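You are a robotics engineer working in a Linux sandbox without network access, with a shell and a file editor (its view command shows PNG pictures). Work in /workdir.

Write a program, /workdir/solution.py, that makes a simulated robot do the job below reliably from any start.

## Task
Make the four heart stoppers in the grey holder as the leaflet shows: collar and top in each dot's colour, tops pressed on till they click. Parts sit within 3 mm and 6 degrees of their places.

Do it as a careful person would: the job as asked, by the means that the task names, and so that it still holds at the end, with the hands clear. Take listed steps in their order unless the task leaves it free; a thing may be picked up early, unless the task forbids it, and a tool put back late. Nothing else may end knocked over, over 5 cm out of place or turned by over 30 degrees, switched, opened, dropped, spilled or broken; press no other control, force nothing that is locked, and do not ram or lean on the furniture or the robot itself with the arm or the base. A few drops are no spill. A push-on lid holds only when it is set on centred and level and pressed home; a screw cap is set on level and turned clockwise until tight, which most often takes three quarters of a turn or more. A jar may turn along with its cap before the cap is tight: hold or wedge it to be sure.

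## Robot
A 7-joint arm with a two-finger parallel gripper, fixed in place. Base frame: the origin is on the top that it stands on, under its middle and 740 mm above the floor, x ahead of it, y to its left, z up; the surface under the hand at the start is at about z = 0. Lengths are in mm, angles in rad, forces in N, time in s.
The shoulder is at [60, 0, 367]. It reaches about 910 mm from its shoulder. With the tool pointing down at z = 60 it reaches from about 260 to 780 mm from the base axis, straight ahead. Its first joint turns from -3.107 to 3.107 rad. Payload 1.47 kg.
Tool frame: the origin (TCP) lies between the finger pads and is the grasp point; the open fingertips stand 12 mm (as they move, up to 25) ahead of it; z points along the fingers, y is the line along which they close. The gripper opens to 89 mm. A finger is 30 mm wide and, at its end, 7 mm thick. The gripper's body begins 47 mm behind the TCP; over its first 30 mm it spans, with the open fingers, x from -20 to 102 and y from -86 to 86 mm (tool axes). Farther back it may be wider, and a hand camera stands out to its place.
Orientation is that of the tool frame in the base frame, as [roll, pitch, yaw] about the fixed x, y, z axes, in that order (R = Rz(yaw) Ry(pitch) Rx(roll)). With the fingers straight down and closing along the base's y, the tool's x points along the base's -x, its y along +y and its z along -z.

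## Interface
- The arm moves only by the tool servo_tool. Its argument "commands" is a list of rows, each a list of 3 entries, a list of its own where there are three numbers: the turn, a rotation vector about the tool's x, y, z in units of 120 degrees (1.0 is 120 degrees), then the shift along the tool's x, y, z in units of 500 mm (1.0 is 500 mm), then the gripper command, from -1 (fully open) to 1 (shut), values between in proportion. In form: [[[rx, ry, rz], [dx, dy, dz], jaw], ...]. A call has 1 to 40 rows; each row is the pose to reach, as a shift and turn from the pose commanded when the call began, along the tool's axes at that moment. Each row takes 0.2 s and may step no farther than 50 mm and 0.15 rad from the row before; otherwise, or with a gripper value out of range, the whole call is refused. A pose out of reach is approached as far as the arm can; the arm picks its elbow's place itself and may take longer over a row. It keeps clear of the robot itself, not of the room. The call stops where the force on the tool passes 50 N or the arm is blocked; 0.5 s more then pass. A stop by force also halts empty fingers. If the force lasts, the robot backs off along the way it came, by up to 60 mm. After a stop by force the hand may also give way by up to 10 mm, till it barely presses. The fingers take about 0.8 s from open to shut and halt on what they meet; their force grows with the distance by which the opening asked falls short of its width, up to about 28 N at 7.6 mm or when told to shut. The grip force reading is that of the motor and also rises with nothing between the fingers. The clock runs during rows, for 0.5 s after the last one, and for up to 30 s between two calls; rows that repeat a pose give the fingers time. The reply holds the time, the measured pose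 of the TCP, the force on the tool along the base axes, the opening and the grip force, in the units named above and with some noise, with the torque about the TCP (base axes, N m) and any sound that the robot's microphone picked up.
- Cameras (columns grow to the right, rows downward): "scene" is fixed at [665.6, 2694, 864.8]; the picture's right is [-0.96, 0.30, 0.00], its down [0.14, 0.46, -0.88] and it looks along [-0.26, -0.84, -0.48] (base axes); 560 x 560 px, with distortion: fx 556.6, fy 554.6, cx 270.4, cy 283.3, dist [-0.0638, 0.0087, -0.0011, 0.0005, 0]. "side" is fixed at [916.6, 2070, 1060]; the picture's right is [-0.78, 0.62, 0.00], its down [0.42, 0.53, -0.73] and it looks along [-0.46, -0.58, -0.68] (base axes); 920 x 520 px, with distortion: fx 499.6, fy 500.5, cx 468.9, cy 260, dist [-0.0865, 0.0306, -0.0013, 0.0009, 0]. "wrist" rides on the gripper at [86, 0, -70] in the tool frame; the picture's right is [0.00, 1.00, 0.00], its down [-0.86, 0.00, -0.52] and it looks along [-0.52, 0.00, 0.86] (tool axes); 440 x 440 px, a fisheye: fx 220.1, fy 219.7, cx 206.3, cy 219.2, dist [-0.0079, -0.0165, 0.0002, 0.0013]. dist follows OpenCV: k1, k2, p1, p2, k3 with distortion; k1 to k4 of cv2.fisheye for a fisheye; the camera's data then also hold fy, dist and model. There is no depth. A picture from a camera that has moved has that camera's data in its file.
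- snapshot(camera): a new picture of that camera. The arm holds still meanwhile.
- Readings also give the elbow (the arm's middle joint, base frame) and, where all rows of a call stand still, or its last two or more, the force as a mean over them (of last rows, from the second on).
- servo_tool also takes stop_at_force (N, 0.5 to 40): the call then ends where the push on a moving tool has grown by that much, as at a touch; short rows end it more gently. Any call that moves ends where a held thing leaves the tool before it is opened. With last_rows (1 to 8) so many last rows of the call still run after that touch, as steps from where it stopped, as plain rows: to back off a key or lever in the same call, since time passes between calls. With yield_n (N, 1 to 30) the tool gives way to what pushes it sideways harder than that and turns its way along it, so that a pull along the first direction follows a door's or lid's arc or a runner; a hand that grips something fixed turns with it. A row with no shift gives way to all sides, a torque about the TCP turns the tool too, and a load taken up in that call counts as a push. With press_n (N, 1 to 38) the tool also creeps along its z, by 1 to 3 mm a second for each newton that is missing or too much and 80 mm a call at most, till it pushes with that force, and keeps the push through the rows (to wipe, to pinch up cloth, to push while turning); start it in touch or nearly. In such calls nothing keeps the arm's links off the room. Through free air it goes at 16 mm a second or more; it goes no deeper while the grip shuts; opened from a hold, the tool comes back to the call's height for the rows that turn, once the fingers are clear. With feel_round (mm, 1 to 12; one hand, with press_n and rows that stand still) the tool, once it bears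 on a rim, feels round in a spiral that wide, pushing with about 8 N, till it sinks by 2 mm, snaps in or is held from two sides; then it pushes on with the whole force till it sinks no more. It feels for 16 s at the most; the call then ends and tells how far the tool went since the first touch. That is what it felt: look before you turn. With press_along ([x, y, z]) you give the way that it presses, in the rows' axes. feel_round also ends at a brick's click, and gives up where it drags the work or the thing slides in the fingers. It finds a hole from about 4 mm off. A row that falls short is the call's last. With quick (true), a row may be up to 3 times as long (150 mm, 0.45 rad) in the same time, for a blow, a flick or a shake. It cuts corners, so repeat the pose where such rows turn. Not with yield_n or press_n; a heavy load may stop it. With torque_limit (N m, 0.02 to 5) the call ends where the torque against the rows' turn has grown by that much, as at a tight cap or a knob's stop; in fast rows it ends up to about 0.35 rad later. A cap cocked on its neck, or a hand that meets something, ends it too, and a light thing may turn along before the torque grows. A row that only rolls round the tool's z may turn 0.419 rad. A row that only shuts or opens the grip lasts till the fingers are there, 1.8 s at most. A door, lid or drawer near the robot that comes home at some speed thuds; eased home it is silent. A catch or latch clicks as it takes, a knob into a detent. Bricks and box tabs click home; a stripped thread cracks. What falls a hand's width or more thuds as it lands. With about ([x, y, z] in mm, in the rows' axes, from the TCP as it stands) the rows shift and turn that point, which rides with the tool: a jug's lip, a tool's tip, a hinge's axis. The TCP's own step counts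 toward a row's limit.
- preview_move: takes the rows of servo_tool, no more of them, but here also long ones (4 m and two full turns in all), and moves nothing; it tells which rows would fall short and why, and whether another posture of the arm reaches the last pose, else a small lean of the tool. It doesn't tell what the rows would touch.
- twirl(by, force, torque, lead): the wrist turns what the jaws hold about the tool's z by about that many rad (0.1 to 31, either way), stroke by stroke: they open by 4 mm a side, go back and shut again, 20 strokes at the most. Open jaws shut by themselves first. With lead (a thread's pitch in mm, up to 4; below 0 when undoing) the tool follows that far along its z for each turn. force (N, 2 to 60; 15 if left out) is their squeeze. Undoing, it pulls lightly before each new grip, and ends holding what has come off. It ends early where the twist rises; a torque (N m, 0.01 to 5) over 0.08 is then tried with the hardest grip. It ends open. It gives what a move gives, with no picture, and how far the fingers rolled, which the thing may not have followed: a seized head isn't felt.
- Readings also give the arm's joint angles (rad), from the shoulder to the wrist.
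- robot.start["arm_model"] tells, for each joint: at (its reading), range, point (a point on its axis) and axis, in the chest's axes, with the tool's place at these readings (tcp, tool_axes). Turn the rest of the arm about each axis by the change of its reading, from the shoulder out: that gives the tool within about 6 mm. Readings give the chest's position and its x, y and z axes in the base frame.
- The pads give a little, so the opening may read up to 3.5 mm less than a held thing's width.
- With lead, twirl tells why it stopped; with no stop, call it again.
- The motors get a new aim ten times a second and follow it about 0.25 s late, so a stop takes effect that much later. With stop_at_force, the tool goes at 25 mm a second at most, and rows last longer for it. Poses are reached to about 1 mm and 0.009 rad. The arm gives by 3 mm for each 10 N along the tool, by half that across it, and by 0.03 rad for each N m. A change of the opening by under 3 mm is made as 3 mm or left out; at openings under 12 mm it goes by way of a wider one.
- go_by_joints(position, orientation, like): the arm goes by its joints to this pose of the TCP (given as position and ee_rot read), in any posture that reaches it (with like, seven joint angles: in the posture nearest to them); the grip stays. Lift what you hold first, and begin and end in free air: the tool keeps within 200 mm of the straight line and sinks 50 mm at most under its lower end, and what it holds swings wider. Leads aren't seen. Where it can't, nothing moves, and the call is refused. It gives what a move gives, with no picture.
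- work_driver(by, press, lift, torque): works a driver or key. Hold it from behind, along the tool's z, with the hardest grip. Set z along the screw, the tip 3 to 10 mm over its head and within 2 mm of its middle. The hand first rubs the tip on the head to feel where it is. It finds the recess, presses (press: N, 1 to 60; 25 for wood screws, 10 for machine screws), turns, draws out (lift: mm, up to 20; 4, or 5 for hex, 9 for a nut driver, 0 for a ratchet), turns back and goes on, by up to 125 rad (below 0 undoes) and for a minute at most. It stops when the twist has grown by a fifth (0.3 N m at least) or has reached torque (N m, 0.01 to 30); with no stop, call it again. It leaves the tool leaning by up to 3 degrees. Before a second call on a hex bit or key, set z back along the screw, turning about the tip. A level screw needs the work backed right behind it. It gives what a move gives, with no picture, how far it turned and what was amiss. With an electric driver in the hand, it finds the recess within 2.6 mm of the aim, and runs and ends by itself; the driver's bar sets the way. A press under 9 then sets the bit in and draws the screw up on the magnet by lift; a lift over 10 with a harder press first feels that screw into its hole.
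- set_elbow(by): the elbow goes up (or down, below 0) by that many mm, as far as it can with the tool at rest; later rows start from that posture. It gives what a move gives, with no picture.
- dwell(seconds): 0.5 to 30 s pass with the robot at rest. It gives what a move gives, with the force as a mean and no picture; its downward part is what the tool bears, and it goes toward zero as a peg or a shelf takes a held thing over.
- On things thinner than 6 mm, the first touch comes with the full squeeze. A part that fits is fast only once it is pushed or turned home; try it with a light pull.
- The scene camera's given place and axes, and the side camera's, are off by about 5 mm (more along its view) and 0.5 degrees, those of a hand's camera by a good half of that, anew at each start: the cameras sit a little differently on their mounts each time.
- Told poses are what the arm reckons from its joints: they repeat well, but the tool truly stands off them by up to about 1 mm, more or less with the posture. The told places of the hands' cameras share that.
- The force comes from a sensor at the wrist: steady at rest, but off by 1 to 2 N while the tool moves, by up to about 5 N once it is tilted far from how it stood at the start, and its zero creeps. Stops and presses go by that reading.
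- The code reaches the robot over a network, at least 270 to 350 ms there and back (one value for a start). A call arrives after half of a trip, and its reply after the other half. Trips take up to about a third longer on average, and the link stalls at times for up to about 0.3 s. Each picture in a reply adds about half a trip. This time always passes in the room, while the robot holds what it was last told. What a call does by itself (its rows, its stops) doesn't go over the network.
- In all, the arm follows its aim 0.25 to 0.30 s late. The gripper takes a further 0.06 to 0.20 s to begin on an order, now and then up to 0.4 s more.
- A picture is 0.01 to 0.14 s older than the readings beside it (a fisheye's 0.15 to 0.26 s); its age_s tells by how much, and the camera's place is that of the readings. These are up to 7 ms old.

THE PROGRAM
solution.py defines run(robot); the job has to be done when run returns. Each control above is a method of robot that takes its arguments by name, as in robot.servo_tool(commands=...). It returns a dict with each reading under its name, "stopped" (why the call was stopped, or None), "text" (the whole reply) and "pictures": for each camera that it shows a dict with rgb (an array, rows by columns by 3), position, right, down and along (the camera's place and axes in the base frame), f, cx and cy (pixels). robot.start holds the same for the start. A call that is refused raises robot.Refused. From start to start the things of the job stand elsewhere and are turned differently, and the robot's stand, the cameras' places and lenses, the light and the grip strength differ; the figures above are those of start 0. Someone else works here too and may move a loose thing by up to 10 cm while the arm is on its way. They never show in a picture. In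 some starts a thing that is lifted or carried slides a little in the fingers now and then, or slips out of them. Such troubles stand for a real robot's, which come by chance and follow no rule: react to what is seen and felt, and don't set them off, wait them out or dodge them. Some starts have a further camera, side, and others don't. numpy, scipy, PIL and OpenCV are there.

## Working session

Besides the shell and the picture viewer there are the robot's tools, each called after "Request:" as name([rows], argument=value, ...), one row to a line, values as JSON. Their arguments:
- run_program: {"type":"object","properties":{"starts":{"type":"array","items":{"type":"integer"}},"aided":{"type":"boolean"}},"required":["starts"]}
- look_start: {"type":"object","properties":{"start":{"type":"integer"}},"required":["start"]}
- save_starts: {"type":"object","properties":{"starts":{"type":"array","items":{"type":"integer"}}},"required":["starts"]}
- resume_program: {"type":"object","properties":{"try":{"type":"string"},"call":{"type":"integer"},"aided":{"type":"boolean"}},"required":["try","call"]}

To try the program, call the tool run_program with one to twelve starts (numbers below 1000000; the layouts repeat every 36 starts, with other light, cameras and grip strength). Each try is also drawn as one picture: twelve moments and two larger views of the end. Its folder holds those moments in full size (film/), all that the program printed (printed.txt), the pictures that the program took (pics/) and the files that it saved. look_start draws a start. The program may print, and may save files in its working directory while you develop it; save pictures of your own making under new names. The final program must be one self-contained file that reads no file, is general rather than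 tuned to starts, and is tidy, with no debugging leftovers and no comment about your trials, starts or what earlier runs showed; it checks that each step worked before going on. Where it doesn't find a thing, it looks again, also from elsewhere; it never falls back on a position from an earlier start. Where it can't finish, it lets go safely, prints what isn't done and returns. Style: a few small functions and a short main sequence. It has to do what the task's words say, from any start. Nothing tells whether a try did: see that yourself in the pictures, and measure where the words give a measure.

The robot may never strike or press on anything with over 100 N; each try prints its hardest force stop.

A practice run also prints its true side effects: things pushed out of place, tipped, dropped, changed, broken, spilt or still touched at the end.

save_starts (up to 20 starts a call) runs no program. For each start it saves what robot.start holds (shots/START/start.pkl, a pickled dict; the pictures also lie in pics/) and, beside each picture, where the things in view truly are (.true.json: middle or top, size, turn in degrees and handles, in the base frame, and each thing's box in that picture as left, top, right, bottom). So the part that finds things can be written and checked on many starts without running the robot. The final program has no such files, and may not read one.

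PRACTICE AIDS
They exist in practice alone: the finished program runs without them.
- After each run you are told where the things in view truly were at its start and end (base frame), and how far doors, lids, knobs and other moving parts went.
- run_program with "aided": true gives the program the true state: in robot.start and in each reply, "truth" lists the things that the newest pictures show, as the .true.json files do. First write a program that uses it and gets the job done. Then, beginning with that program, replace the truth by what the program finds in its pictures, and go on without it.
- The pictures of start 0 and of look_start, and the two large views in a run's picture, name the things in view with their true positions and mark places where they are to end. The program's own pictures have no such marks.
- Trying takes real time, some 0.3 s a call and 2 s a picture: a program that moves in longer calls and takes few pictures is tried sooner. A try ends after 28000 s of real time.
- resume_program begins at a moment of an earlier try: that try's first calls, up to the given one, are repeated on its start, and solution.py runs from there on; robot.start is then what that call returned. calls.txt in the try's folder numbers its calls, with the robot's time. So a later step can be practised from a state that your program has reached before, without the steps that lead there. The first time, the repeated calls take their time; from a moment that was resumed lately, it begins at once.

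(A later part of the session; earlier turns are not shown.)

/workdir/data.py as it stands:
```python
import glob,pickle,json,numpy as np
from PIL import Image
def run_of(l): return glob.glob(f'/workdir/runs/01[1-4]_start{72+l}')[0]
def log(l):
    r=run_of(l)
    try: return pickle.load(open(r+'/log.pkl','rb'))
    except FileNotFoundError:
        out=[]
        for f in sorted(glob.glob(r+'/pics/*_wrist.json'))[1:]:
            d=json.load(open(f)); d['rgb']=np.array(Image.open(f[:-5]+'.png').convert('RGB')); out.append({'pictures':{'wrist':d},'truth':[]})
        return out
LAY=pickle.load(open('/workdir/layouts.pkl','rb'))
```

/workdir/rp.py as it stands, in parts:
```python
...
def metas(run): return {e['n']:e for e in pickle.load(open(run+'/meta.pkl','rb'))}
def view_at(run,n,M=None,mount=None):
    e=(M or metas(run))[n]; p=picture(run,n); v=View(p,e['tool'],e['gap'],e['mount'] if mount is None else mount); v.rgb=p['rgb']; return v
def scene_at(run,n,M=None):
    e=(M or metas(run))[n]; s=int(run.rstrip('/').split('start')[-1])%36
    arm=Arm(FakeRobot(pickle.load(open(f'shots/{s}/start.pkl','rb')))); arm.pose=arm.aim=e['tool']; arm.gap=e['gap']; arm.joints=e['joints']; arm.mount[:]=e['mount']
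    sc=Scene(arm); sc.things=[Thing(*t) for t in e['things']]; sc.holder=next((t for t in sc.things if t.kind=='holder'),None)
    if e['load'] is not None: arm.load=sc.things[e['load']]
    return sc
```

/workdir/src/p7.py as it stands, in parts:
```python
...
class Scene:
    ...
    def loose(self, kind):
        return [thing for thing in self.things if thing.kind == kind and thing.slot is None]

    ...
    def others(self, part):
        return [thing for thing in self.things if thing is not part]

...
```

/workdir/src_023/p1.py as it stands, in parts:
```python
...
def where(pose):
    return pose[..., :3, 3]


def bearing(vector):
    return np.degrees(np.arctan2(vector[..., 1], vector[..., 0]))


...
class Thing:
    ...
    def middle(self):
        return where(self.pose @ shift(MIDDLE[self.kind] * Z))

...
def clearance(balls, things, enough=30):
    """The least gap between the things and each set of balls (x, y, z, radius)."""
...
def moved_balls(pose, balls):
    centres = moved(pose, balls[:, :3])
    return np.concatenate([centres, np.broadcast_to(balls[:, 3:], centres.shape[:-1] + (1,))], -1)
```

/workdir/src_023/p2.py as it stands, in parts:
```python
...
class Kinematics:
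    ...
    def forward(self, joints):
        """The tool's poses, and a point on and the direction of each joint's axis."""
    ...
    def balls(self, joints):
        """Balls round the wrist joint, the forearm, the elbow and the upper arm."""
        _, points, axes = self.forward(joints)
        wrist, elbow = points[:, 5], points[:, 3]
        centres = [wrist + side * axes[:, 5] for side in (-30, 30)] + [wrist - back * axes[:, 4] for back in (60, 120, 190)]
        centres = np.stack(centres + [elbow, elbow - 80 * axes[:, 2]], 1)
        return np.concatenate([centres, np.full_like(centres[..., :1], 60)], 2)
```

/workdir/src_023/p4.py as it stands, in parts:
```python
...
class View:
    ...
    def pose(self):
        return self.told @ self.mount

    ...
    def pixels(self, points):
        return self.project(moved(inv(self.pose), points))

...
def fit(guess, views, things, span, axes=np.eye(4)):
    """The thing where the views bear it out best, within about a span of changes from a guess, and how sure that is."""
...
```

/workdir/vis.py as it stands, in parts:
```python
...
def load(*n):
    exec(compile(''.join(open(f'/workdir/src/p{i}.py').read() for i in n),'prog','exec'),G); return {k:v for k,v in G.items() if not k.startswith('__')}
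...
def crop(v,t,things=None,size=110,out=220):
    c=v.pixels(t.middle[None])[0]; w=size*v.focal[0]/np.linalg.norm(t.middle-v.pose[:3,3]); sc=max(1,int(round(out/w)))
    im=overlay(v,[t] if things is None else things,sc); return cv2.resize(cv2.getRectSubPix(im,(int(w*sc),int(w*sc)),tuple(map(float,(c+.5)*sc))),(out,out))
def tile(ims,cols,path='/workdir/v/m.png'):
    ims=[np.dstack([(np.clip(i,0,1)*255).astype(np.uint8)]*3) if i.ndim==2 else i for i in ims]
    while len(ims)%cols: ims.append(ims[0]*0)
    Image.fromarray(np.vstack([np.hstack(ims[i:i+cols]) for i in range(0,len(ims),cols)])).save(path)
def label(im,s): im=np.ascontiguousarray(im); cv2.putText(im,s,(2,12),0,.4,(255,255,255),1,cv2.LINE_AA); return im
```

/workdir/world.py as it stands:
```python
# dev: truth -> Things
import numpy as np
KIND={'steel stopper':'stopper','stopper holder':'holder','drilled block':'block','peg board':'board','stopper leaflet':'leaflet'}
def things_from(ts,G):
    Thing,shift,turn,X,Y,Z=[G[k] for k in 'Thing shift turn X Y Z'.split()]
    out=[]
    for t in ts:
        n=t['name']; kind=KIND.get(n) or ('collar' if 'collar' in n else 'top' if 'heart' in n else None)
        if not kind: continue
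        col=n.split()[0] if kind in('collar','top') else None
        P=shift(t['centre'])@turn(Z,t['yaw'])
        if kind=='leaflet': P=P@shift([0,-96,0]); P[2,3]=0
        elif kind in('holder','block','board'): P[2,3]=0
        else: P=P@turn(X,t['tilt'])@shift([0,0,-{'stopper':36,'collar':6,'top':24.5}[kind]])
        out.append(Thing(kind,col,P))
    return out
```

View /workdir/v/m.png

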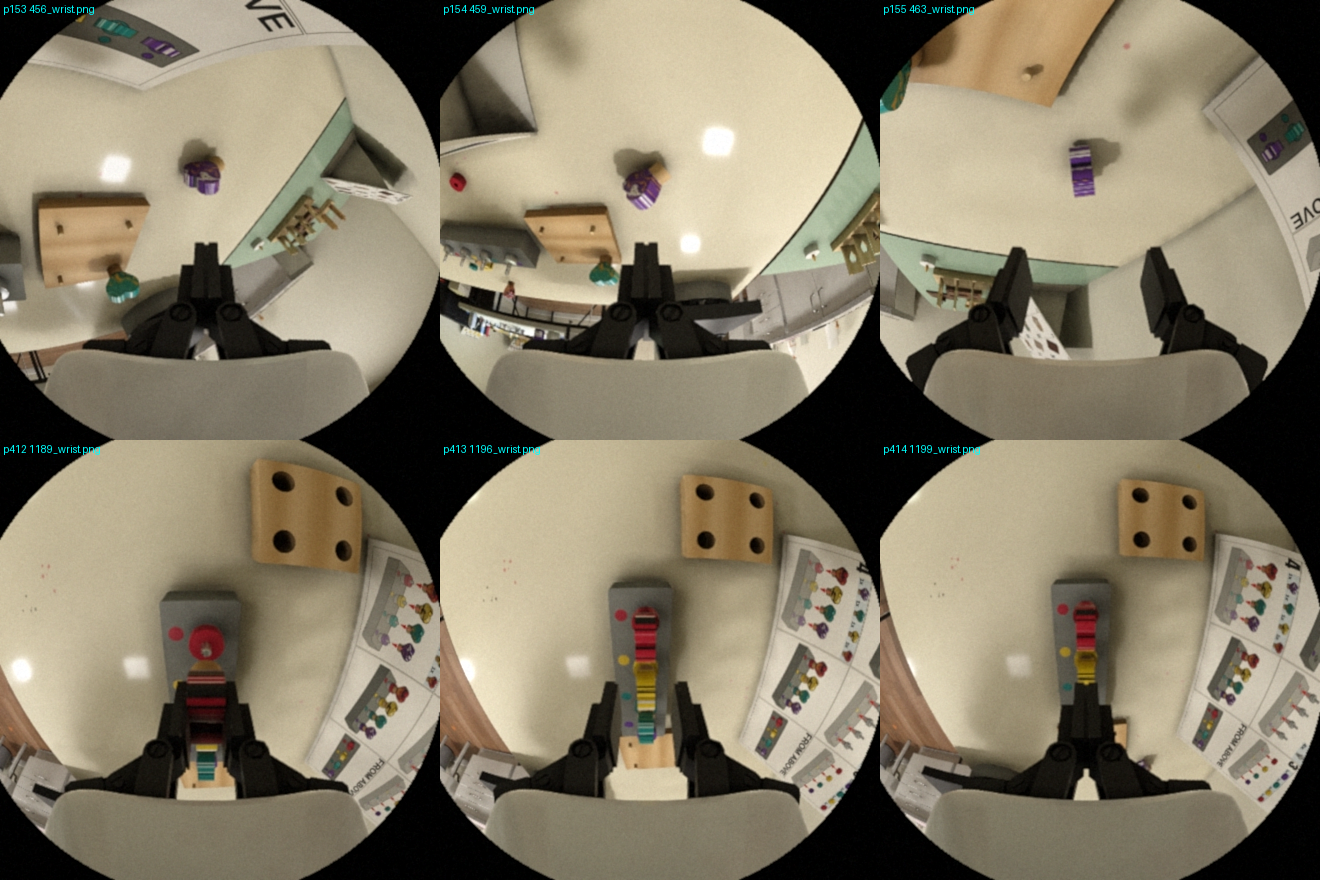

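```bash
cd /workdir && cat vis.py; grep -v "sits\|find collar\|find block\|find board\|refit" runs/024_start1/log.txt | cut -c1-220 | sed -n '1,200p' | grep -n -B4 -A2 "SETBACK\|TRUTH" | head -90
```

```text
import pickle,sys,time,numpy as np,cv2
from PIL import Image
from data import *
from world import things_from
G={}
def load(*n):
    exec(compile(''.join(open(f'/workdir/src/p{i}.py').read() for i in n),'prog','exec'),G); return {k:v for k,v in G.items() if not k.startswith('__')}
np.set_printoptions(precision=2,suppress=True,linewidth=200)
def mkview(e,mount):
    p=e['pictures']['wrist']; st=e.get('state')
    if st:
        T=G['shift'](st['position']); T[:3,:3]=G['Rotation'].from_euler('xyz',st['ee_rot']).as_matrix(); gap=st['finger_gap']
    else:
        C=G['shift'](p['position']); C[:3,:3]=np.transpose([p[k] for k in('right','down','along')])
        M=G['shift']([86,0,-70]); M[:3,:3]=np.transpose([[0,1,0],[-.856,0,-.517],[-.517,0,.856]]); T=C@np.linalg.inv(M); gap=0
    v=G['View'](p,T,gap,mount); v.rgb=p['rgb']; return v
def overlay(v,things,sc=1,col=(0,255,255),im=None):
    im=cv2.resize(v.rgb,None,fx=sc,fy=sc,interpolation=cv2.INTER_CUBIC) if im is None else im
    for t in things:
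        for s in G['SHAPES'][t.kind]:
            if not s.look: continue
            for e in v.outline(s,(np.linalg.inv(v.pose)@t.pose)[None])[2]:
                a,b=(((e+.5)*sc-.5)*16).clip(-1e6,1e6).astype(int); cv2.line(im,tuple(a),tuple(b),col,1,cv2.LINE_AA,4)
    return im
def crop(v,t,things=None,size=110,out=220):
    c=v.pixels(t.middle[None])[0]; w=size*v.focal[0]/np.linalg.norm(t.middle-v.pose[:3,3]); sc=max(1,int(round(out/w)))
    im=overlay(v,[t] if things is None else things,sc); return cv2.resize(cv2.getRectSubPix(im,(int(w*sc),int(w*sc)),tuple(map(float,(c+.5)*sc))),(out,out))
def tile(ims,cols,path='/workdir/v/m.png'):
    ims=[np.dstack([(np.clip(i,0,1)*255).astype(np.uint8)]*3) if i.ndim==2 else i for i in ims]
    while len(ims)%cols: ims.append(ims[0]*0)
    Image.fromarray(np.vstack([np.hstack(ims[i:i+cols]) for i in range(0,len(ims),cols)])).save(path)
def label(im,s): im=np.ascontiguousarray(im); cv2.putText(im,s,(2,12),0,.4,(255,255,255),1,cv2.LINE_AA); return im
14-[150s p23]   load stopper [165.1 476.8 112.6] lean 0 sure 0.89/752 ERR [ 0.1 -0.2 -0.4] tilt 0 dyaw -36 by [-0.  -0.  -0.4]
15-[162s p23]   threaded 0.3 [ 0.  -0.3]
16-[167s p24] PICK stopper [258.7 499.3  41. ] cost 1.7 width 26/44 tilt 0 [ 1.2  0.5  0.   2.  -0.   0.7 -0.4]
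17-[186s p26]     servo_tool call 69 [258.4, 498.9, 95.8] F [0.4, -0.2, -0.4] gap 8.0 stopped in row 5: the held thing left the tool; the commanded pose is  []
18:[186s p26] SETBACK the stopper left the fingers
19-[194s p26]     servo_tool call 72 [258.5, 499.4, 87.9] F [0.3, 0.2, 0.4] gap 8.0 stopped in row 20: t []
20-[201s p26] SURVEY stopper
--
33-[299s p42]   load stopper [164.4 414.5 112.5] lean 0 sure 0.69/920 ERR [-0.6  0.5  0.5] tilt 1 dyaw 77 by [-0.  -0.  -0.5]
34-[311s p42]   threaded -0.4 [0.6 0. ]
35-[316s p43] PICK stopper [257.3 497.   41. ] cost 2.0 width 26/44 tilt 0 [ 1.2  0.4 -0.   2.   0.   0.7 -1.7]
36-[338s p45]     servo_tool call 126 [257.0, 496.9, 158.6] F [0.2, -0.2, 0.3] gap 0.0 stopped in row 12: the held thing left the tool; the commanded pose is ['heard: thud']
37:[338s p45] SETBACK the stopper left the fingers
38-[341s p45] SURVEY stopper
39-[353s p50]   find holder None ['[158.4 383.3  20. ] l0 0.61']
--
129-[1051s p125]   load purple top [163.6 291.6 136.6] lean 0 sure 0.87/745 ERR [ 0.6 -0.4 -0.4] tilt 3 dyaw -0 by [-0.   0.  -0.1]
130-[1059s p125]     servo_tool call 407 [169.4, 291.0, 119.1] F [0.0, -0.1, 1.6] gap 47.6 stopped in row 19: t []
131-[1059s p125]   threaded 2.1 [ 0.2 -0.1]
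132-[1063s p125]     servo_tool call 408 [169.6, 292.1, 112.7] F [-3.6, -2.1, 22.5] gap 47.6  ['heard: snap']
133:[1072s p127] SETBACK there is no clear way for the arm
134-[1081s p127] SURVEY top
135-[1091s p131]   find holder None ['[158.5 383.1  20. ] l0 0.46']
136-[1091s p131]   find leaflet None ['[337.3 401.1   0. ] l0 0.43']
137-[1122s p138]   find top yellow ['[-172.2  288.8   24.5] l0 0.84']
138-[1122s p138]   find top teal ['[-42.9 320.9  24.5] l0 0.84']
139-[1122s p138] survey done: spots 166 clutter [[-256, 208], [184, 896]] mount [ 3.  -1.6 -3.2] ('red', 'yellow', 'teal', 'purple')
140:[1122s p138] SETBACK there is no clear way for the arm
141-[1138s p138] SURVEY top
142-[1150s p143]   find holder None ['[158.3 383.6  20. ] l0 0.48']
143-[1150s p143]   find leaflet None ['[337.1 401.    0. ] l0 0.42']
144-[1186s p150]   find top yellow ['[-172.1  289.    24.5] l0 0.84']
145-[1186s p150]   find top teal ['[-43.4 320.8  24.5] l0 0.84']
146-[1186s p150] survey done: spots 167 clutter [[-256, 824], [188, 896]] mount [ 3.  -1.6 -3.2] ('red', 'yellow', 'teal', 'purple')
147:[1198s p151] SETBACK there is no clear way for the arm
148-[1205s p151] SURVEY top
149-[1216s p155]   find holder None ['[158.5 383.2  20. ] l0 0.46']
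150-[1216s p155]   find leaflet None ['[337.5 400.5   0. ] l0 0.43']
151-[1246s p161]   find top yellow ['[-172.1  288.8   24.5] l0 0.80']
152-[1246s p161]   find top teal ['[-43.1 320.7  24.5] l0 0.80']
153-[1246s p161] survey done: spots 165 clutter [[-256, 208]] mount [ 3.  -1.6 -3.2] ('red', 'yellow', 'teal', 'purple')
154:[1260s p162] SETBACK there is no clear way for the arm
155-[1266s p162] SURVEY top
156-[1277s p166]   find holder None ['[158.4 383.4  20. ] l0 0.46']
```

```bash
cd /workdir && grep -v "sits\|refit" runs/024_start21/log.txt | cut -c1-220 | grep -n "find\|SETBACK\|survey\|SURVEY" | head -50
```

```text
1:[3s p0] SURVEY stopper
2:[26s p10]   find holder None ['[255.4 329.4  20. ] l0 0.64']
3:[26s p10]   find leaflet None ['[434.  335.5   0. ] l0 0.44']
4:[64s p17]   find block None ['[230.  590.7  19. ] l0 0.78']
5:[64s p17]   find board None ['[267.4 116.9  14. ] l0 0.76']
6:[64s p17]   find collar red ['[363.9 624.6   6. ] l0 1.10']
7:[64s p17]   find collar yellow ['[160.9 457.1   6. ] l0 1.11']
8:[64s p17]   find collar teal []
9:[64s p17]   find collar purple ['[346.7 341.1   6. ] l0 1.11']
10:[64s p17]   find top red ['[385.7 277.6  10.9] l93 1.06']
11:[64s p17]   find top yellow ['[124.4 391.3  21.7] l90 1.01']
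12:[64s p17]   find top teal ['[288.1  10.2   8.9] l95 0.76']
13:[64s p17]   find top purple ['[309.3 132.3  26.6] l92 0.80']
14:[64s p17]   find stopper None ['[142.  509.2  13.1] l77 0.81', '[218.7 492.7  36. ] l0 0.80', '[329.8 726.   36. ] l0 0.76', '[494.2 590.5  36. ] l0 0.53']
15:[64s p17] survey done: spots 152 clutter [[276, 896], [172, 896], [672, -792], [200, -800], [256, -620], [-280, 896], [-212, 824], [-164, 896]] mount [-0.1 -1.6  0.5] ('red', 'yellow', 'teal', 'purple')
40:[297s p39]   find top purple ['[309.4 131.8  25.6] l94 0.77']
47:[365s p45]   find top yellow ['[123.8 391.9  20.5] l90 0.94']
53:[426s p51]   find top red ['[385.5 277.1  10.4] l91 0.99']
59:[489s p57]   find top teal ['[287.9  10.6  10.1] l94 0.84']
87:[676s p76] SETBACK none of the parts needed next can be found and gripped
88:[680s p76] SURVEY collar
89:[694s p82]   find holder None ['[256.3 328.1  20. ] l0 0.46']
90:[694s p82]   find leaflet None ['[434.4 334.1   0. ] l0 0.41']
91:[725s p89]   find block None ['[230.3 590.6  19. ] l0 0.83']
92:[725s p89]   find board None ['[267.6 116.4  14. ] l0 0.89']
93:[725s p89]   find collar teal ['[118.3 394.1   6. ] l0 1.16']
94:[725s p89]   find top red ['[-75.4 512.   24.5] l0 0.91']
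95:[725s p89]   find top yellow ['[-42.3 384.4  24.5] l0 0.79']
96:[725s p89]   find top teal ['[ 343.2 -126.2   24.5] l0 0.82']
97:[725s p89]   find top purple ['[ 52.6 511.8  24.5] l0 0.78']
98:[725s p89] survey done: spots 106 clutter [[280, 896], [180, 896], [-184, 816], [-180, 600], [-180, 696]] mount [-0.1 -1.6  0.5] ('red', 'yellow', 'teal', 'purple')
106:[794s p96]   find top red ['[-75.1 511.8  24.5] l0 0.99']
116:[846s p103]   find top yellow ['[-42.7 383.9  24.5] l0 0.93']
126:[902s p110]   find top teal ['[ 342.5 -126.4   24.5] l0 0.94']
136:[957s p117]   find top purple ['[ 51.8 511.4  24.5] l0 0.87']
```

```bash
cd /workdir && cat > t50.py <<'E'
from rp import *
run='runs/024_start1'; M=metas(run); last=None
for n,e in M.items():
    for o in e['truth']:
        if 'leaflet' in o['name'] and o['centre']!=last: print(n,o['centre'],o['yaw'],o['tilt'],where(e['tool'])); last=o['centre']
E
python t50.py; grep -n "PICK\|SET DOWN\|PUT IN" runs/024_start1/log.txt | cut -c1-170
```

```text
1 [432.0, 400.0, 133.0] -90.0 0 [312.6 256.2 329.7]
66 [433.0, 400.0, 133.0] -90.0 0 [164.  292.8 181.2]
81 [434.0, 400.0, 133.0] -90.0 0 [ 66.1 429.7 149.6]
21:[104s p19] PICK stopper [ 80.5 537.2  41. ] cost 1.6 width 26/44 tilt 0 [ 1.5  0.5  0.   2.  -0.   0.7 -0.5]
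27:[146s p21] PUT IN 0 [165.6 476.5   8. ] tool tilt 0
34:[167s p24] PICK stopper [258.7 499.3  41. ] cost 1.7 width 26/44 tilt 0 [ 1.2  0.5  0.   2.  -0.   0.7 -0.4]
61:[245s p38] PICK stopper [ 86.6 422.1  41. ] cost 2.2 width 26/44 tilt 0 [ 1.6  0.1 -0.1  2.4  0.   0.6 -1.6]
65:[296s p40] PUT IN 1 [164.8 414.6   8. ] tool tilt 0
72:[316s p43] PICK stopper [257.3 497.   41. ] cost 2.0 width 26/44 tilt 0 [ 1.2  0.4 -0.   2.   0.   0.7 -1.7]
99:[424s p58] PICK stopper [257.5 498.   41. ] cost 2.2 width 26/44 tilt 0 [ 1.2  0.4  0.   2.  -0.   0.7 -0.1]
103:[464s p60] PUT IN 2 [164.3 352.6   8. ] tool tilt 0
110:[484s p63] PICK stopper [411.5 667.5  41. ] cost 10.2 width 8/18 tilt 20 [ 1.2  1.1  0.   0.8 -0.4  1.1 -1.8]
114:[513s p65] PUT IN 3 [163.7 290.6   8. ] tool tilt 20
123:[540s p70] PICK red top [214.6 183.9  26. ] cost 4.8 width 48/66 tilt 51 [ 0.1  0.1 -0.1  2.7  0.8  1.1  0.3]
130:[580s p72] SET DOWN [ 52. 576.   0.] lean 0 tool tilt 40
138:[604s p76] PICK purple top [259.3 245.3  15.3] cost 7.9 width 48/58 tilt 27 [ 0.7  0.2 -0.1  2.4  0.4  0.9  1.7]
146:[650s p78] SET DOWN [-172.  416.    0.] lean 0 tool tilt 70
152:[674s p82] PICK yellow top [ 30.  394.2   9.4] cost 7.2 width 48/66 tilt 13 [ 1.6  0.3  0.1  2.3 -0.3  0.7 -0.5]
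158:[708s p84] SET DOWN [-172.  288.    0.] lean 0 tool tilt 80
164:[735s p88] PICK teal top [301.  145.8   9.9] cost 8.1 width 48/66 tilt 23 [ 0.8 -0.2 -0.1  3.   2.2  0.   0.8]
170:[771s p90] SET DOWN [-44. 320.   0.] lean 0 tool tilt 70
174:[785s p92] PICK red collar [-46.1 509.7   6. ] cost 1.5 width 30/48 tilt 0 [ 1.5  0.5  0.2  2.  -0.2  0.6 -1.8]
178:[813s p94] PUT IN 0 [165.6 476.8  54. ] tool tilt 0
186:[832s p97] PICK yellow collar [258.5 774.9   6. ] cost 3.6 width 30/48 tilt 30 [ 1.2  1.   0.   1.2  0.6  0.5 -1. ]
190:[857s p99] PUT IN 1 [164.8 414.5  54. ] tool tilt 30
198:[876s p102] PICK teal collar [292.3 350.    6. ] cost 2.0 width 30/48 tilt 10 [ 0.8  0.3  0.2  2.3  0.1  0.7 -2.6]
202:[897s p104] PUT IN 2 [164.6 353.   54. ] tool tilt 10
210:[915s p107] PICK purple collar [121.1 654.    6. ] cost 1.9 width 30/48 tilt 10 [ 1.4  0.9  0.   1.4  0.2  0.9 -1.6]
214:[941s p109] PUT IN 3 [163.6 290.8  54. ] tool tilt 10
224:[969s p114] PICK red top [ 52.9 578.2  24.5] cost 0.7 width 18/36 tilt 0 [ 1.6  0.6  0.   1.8 -0.   0.8 -0. ]
230:[994s p116] PUT IN 0 [165.7 476.9  66. ] tool tilt 0
241:[1022s p121] PICK purple top [-171.1  416.4   24.5] cost 6.9 width 48/66 tilt 40 [1.6 0.6 0.1 1.9 0.6 1.1 0.7]
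247:[1047s p123] PUT IN 3 [163.9 290.8  66. ] tool tilt 40
322:[1328s p175] PICK yellow top [-173.   289.2   24.5] cost 17.6 width 48/66 tilt 60 [ 1.5  0.5  0.1  2.2  0.9  1.3 -2.7]
328:[1362s p177] SET DOWN [-44. 512.   0.] lean 0 tool tilt 60
334:[1384s p181] PICK teal top [-43.5 322.1  24.5] cost 6.0 width 18/36 tilt 40 [ 1.5 -0.2 -0.   2.9  1.5  0.6  0.6]
340:[1412s p183] PUT IN 2 [164.3 352.6  66. ] tool tilt 40
351:[1441s p188] PICK yellow top [-45.6 514.   24.5] cost 1.4 width 18/36 tilt 0 [ 1.6  0.5  0.1  2.  -0.1  0.7 -0.3]
357:[1464s p190] PUT IN 1 [165.2 414.6  66. ] tool tilt 0
```

```bash
cd /workdir && cat > t51.py <<'E'
from rp import *
import sys
run='runs/024_start1'; M=metas(run); P=pickle.load(open(run+'/path.pkl','rb'))
print([n for n,e in M.items() if any('leaflet' in o['name'] for o in e['truth']) and 55<n<85])
for n0,t0,t1 in((60,480,522),(78,640,674)):
  sc=scene_at(run,n0,M); a=sc.arm; a.load=None; L=sc.loose('leaflet'); print(where(L[0].pose),bearing(L[0].pose[:3,0]))
  prev=None
  for p in P:
    if t0<=p[2]<=t1:
        q=np.array(p[4]); a.gap=p[6]
        J=np.linspace(prev if prev is not None else q,q,15); T=a.model.forward(J)[0]
        hb=moved_balls(T,a.balls()); ab=a.model.balls(J)
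        gh=clearance(hb.reshape(-1,1,4),L,99).reshape(15,-1); ga=clearance(ab.reshape(-1,1,4),L,99).reshape(15,-1)
        print(p[0],p[1][:5],p[2],p[3],p[5],'hand %.0f (ball %d) arm %.0f (ball %d)'%(gh.min(),gh.min(0).argmin(),ga.min(),ga.min(0).argmin()),q.round(2))
        prev=q
E
python t51.py
```

```text
[57, 58, 59, 60, 61, 62, 63, 64, 65, 66, 67, 68, 69, 70, 71, 72, 75, 76, 77, 78, 81, 82, 83, 84]
[337.02 400.84   0.  ] -89.77764348308887
172 servo 480.4 [164.7, 352.3, 69.6] [0.1, 0.0, 0.3] hand 99 (ball 0) arm 99 (ball 0) [ 1.27  0.3   0.01  2.61 -0.03  0.24  0.53]
173 servo 483.8 [164.7, 352.4, 164.6] [-0.2, -0.1, -0.1] hand 99 (ball 0) arm 99 (ball 0) [ 1.25 -0.03  0.03  2.61 -0.01  0.56  0.51]
175 servo 488.1 [164.7, 352.3, 164.4] [-0.2, 0.0, 0.1] hand 99 (ball 0) arm 99 (ball 0) [ 1.25 -0.02  0.03  2.61 -0.01  0.56  0.51]
176 go_by 490.5 [273.0, 559.9, 190.9] [0.0, -0.2, 0.2] hand 99 (ball 0) arm 99 (ball 0) [ 1.18  0.54  0.07  1.72 -0.22  0.84 -0.62]
177 go_by 492.9 [381.5, 667.3, 173.8] [-0.2, -0.3, 0.3] hand 31 (ball 54) arm 99 (ball 0) [ 1.19  1.11  0.05  0.82 -0.42  1.11 -1.76]
179 servo 496.6 [398.1, 667.0, 128.5] [-0.1, -0.1, 0.2] hand 14 (ball 88) arm 99 (ball 0) [ 1.17  1.22  0.05  0.75 -0.42  1.07 -1.78]
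181 servo 502.1 [408.7, 667.0, 79.3] [-0.9, -0.2, 1.2] hand 3 (ball 88) arm 77 (ball 0) [ 1.16  1.39  0.04  0.58 -0.42  1.06 -1.79]
182 servo 504.1 [409.6, 667.5, 78.3] [0.1, -0.2, 0.0] hand 6 (ball 89) arm 76 (ball 0) [ 1.16  1.4   0.04  0.57 -0.42  1.07 -1.8 ]
183 servo 507.5 [381.7, 667.0, 173.7] [0.0, 0.0, -0.6] hand 6 (ball 89) arm 76 (ball 0) [ 1.18  1.11  0.06  0.83 -0.43  1.12 -1.76]
184 go_by 509.8 [280.0, 523.4, 197.1] [0.4, 0.2, -0.2] hand 34 (ball 53) arm 99 (ball 0) [ 1.22  0.55  0.03  1.65 -0.22  1.07 -0.91]
185 go_by 512.8 [164.0, 292.8, 181.2] [0.2, 0.0, -0.6] hand 99 (ball 0) arm 99 (ball 0) [ 1.25 -0.   -0.01  2.48 -0.02  1.02 -0.05]
187 servo 515.7 [164.0, 293.1, 153.6] [0.5, 0.2, -0.1] hand 99 (ball 0) arm 99 (ball 0) [ 1.24  0.06 -0.    2.5  -0.02  0.92 -0.04]
189 servo 518.6 [164.3, 293.3, 127.0] [0.3, 0.1, -0.4] hand 99 (ball 0) arm 99 (ball 0) [ 1.24  0.14  0.    2.51 -0.03  0.84 -0.04]
[337.02 400.84   0.  ] -89.77764348308887
231 servo 643.1 [50.7, 421.1, 149.7] [0.6, 0.3, 0.2] hand 99 (ball 0) arm 99 (ball 0) [ 0.64  0.65  0.65  2.03  0.4   1.14 -1.03]
232 servo 648.5 [-109.9, 435.1, 173.6] [1.4, 0.6, 0.4] hand 99 (ball 0) arm 99 (ball 0) [ 0.68  1.05  1.01  1.88  0.18  1.16 -2.17]
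233 go_by 650.5 [-151.5, 428.8, 132.6] [1.2, 0.3, 1.1] hand 99 (ball 0) arm 99 (ball 0) [ 1.46  0.83  0.17  1.75  0.88  1.44 -2.6 ]
235 servo 655.2 [-151.1, 428.3, 56.5] [1.0, 0.4, 0.5] hand 99 (ball 0) arm 99 (ball 0) [ 1.47  1.03  0.16  1.65  0.87  1.39 -2.67]
236 servo 659.9 [-151.2, 429.3, 37.8] [1.3, 0.8, 1.0] hand 99 (ball 0) arm 99 (ball 0) [ 1.47  1.09  0.16  1.61  0.86  1.37 -2.68]
237 servo 661.6 [-150.7, 428.2, 37.9] [1.3, 0.7, 0.5] hand 99 (ball 0) arm 99 (ball 0) [ 1.47  1.08  0.16  1.61  0.86  1.37 -2.68]
238 servo 664.9 [-151.5, 427.9, 132.6] [1.2, 0.7, 0.2] hand 99 (ball 0) arm 99 (ball 0) [ 1.44  0.83  0.18  1.76  0.88  1.44 -2.6 ]
240 go_by 670.2 [66.1, 429.7, 149.6] [0.2, -0.1, 0.0] hand 99 (ball 0) arm 99 (ball 0) [1.43 0.34 0.03 2.13 0.26 0.96 0.5 ]
242 go_by 673.8 [81.7, 393.5, 149.2] [0.2, -0.2, 0.5] hand 99 (ball 0) arm 99 (ball 0) [ 1.42  0.15 -0.04  2.45  0.57  0.7   1.96]
```

```bash
cd /workdir && sed -i 's/for n0,t0,t1 in((60,480,522),(78,640,674))/for n0,t0,t1 in((78,604,652),)/' t51.py && python t51.py; grep -h REFUSED runs/024_*/log.txt | cut -c1-330
```

```text
[57, 58, 59, 60, 61, 62, 63, 64, 65, 66, 67, 68, 69, 70, 71, 72, 75, 76, 77, 78, 81, 82, 83, 84]
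[337.02 400.84   0.  ] -89.77764348308887
219 go_by 604.0 [223.0, 281.8, 156.2] [0.5, 0.4, 0.1] hand 99 (ball 0) arm 99 (ball 0) [ 1.06 -0.03  0.14  2.63 -0.48  0.74 -1.82]
221 servo 610.0 [223.3, 281.5, 155.8] [0.2, 0.0, -0.1] hand 99 (ball 0) arm 99 (ball 0) [ 1.06 -0.03  0.14  2.63 -0.48  0.74 -1.82]
222 go_by 615.3 [265.4, 226.1, 127.6] [0.4, 0.1, 0.3] hand 28 (ball 9) arm 99 (ball 0) [ 0.77  0.23 -0.1   2.41  0.33  1.02  1.73]
223 go_by 616.5 [308.2, 236.1, 132.0] [-0.1, 0.1, 0.5] hand 11 (ball 91) arm 99 (ball 0) [ 0.72  0.23 -0.12  2.38  0.41  0.95  1.7 ]
225 servo 620.6 [286.7, 238.1, 87.0] [0.2, 0.0, 0.3] hand 10 (ball 91) arm 88 (ball 0) [ 0.72  0.33 -0.08  2.44  0.5   0.81  1.65]
227 servo 626.3 [271.3, 240.4, 39.4] [0.2, 0.2, 0.6] hand 2 (ball 91) arm 79 (ball 0) [ 0.72  0.46 -0.03  2.44  0.59  0.68  1.57]
228 servo 628.2 [271.2, 240.4, 39.4] [0.2, 0.2, 0.7] hand 7 (ball 91) arm 79 (ball 0) [ 0.72  0.46 -0.03  2.44  0.59  0.68  1.57]
229 servo 631.5 [307.6, 236.4, 132.6] [0.2, 0.5, 0.1] hand 8 (ball 1) arm 78 (ball 0) [ 0.7   0.23 -0.11  2.38  0.41  0.95  1.7 ]
230 servo 637.6 [199.2, 351.3, 137.0] [0.4, 0.1, 0.2] hand 17 (ball 1) arm 99 (ball 0) [0.67 0.4  0.26 2.2  0.46 1.09 0.27]
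231 servo 643.1 [50.7, 421.1, 149.7] [0.6, 0.3, 0.2] hand 62 (ball 9) arm 99 (ball 0) [ 0.64  0.65  0.65  2.03  0.4   1.14 -1.03]
232 servo 648.5 [-109.9, 435.1, 173.6] [1.4, 0.6, 0.4] hand 99 (ball 0) arm 99 (ball 0) [ 0.68  1.05  1.01  1.88  0.18  1.16 -2.17]
233 go_by 650.5 [-151.5, 428.8, 132.6] [1.2, 0.3, 1.1] hand 99 (ball 0) arm 99 (ball 0) [ 1.46  0.83  0.17  1.75  0.88  1.44 -2.6 ]
[632s p78] REFUSED go_by_joints it found no way there; nothing moved {'position': [-110.08403145671403, 434.7038362841799, 172.64327557009622], 'orientation': [3.0065212720093357, -1.139370356961567, -2.5018432899927556], 'like': [1.4382316451952135, 0.6845801980044662, 0.1026534570276535, 1.8189160050712865, 0.8528684055926838,
[330s p41] REFUSED go_by_joints it found no way there; nothing moved {'position': [71.76219245223106, 512.0014099799953, 134.76911004941724], 'orientation': [-3.136346652955868, -0.8748063982220522, 3.1373624911840197], 'like': [1.1654370931588507, 0.6723123953670868, 0.08172498481449031, 1.8207340292075596, 0.8412112343785869, 
[523s p59] REFUSED go_by_joints it found no way there; nothing moved {'position': [389.07136309218095, -268.5594178345369, 152.02586850986435], 'orientation': [-2.774238041583256, 0.26335259061371064, 2.9749274932680287], 'like': [-1.325545434543865, 0.13310077457145697, 0.5669918496776988, 2.5686935354095835, -1.423142185940919
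[612s p74] REFUSED go_by_joints it found no way there; nothing moved {'position': [423.09454264174656, -0.00012550539162672225, 135.59553704698578], 'orientation': [-3.1393242245414927, 0.6959617390159165, 0.0008773092013139028], 'like': [-0.0009986810957134074, 0.5174013261341248, 0.00014163042179760326, 1.9593980717692934, 0.0
```

```bash
cd /workdir && cat > t52.py <<'E'
from rp import *
run='runs/024_start7'; M=metas(run); ims=[]
sc=scene_at(run,402,M); top=[t for t in sc.things if t.kind=='top' and t.colour=='teal'][0]
for n in (400,401,402,403):
    v=view_at(run,n,M); f=fit(top,[v],sc.others(top),(1,1,0,0,0,2)); c=v.pixels(top.middle[None])[0]
    ims.append(vis.label(vis.crop(v,top,[],out=300),f'{f.sureness:.2f}'))
    rgb=v.rgb; v.rgb=(np.dstack([v.maps['teal'],v.maps['any'],v.maps['wood']])*255).astype(np.uint8); ims.append(vis.crop(v,top,out=300))
vis.tile(ims,4)
E
python t52.py
```

```text
(no output)
```

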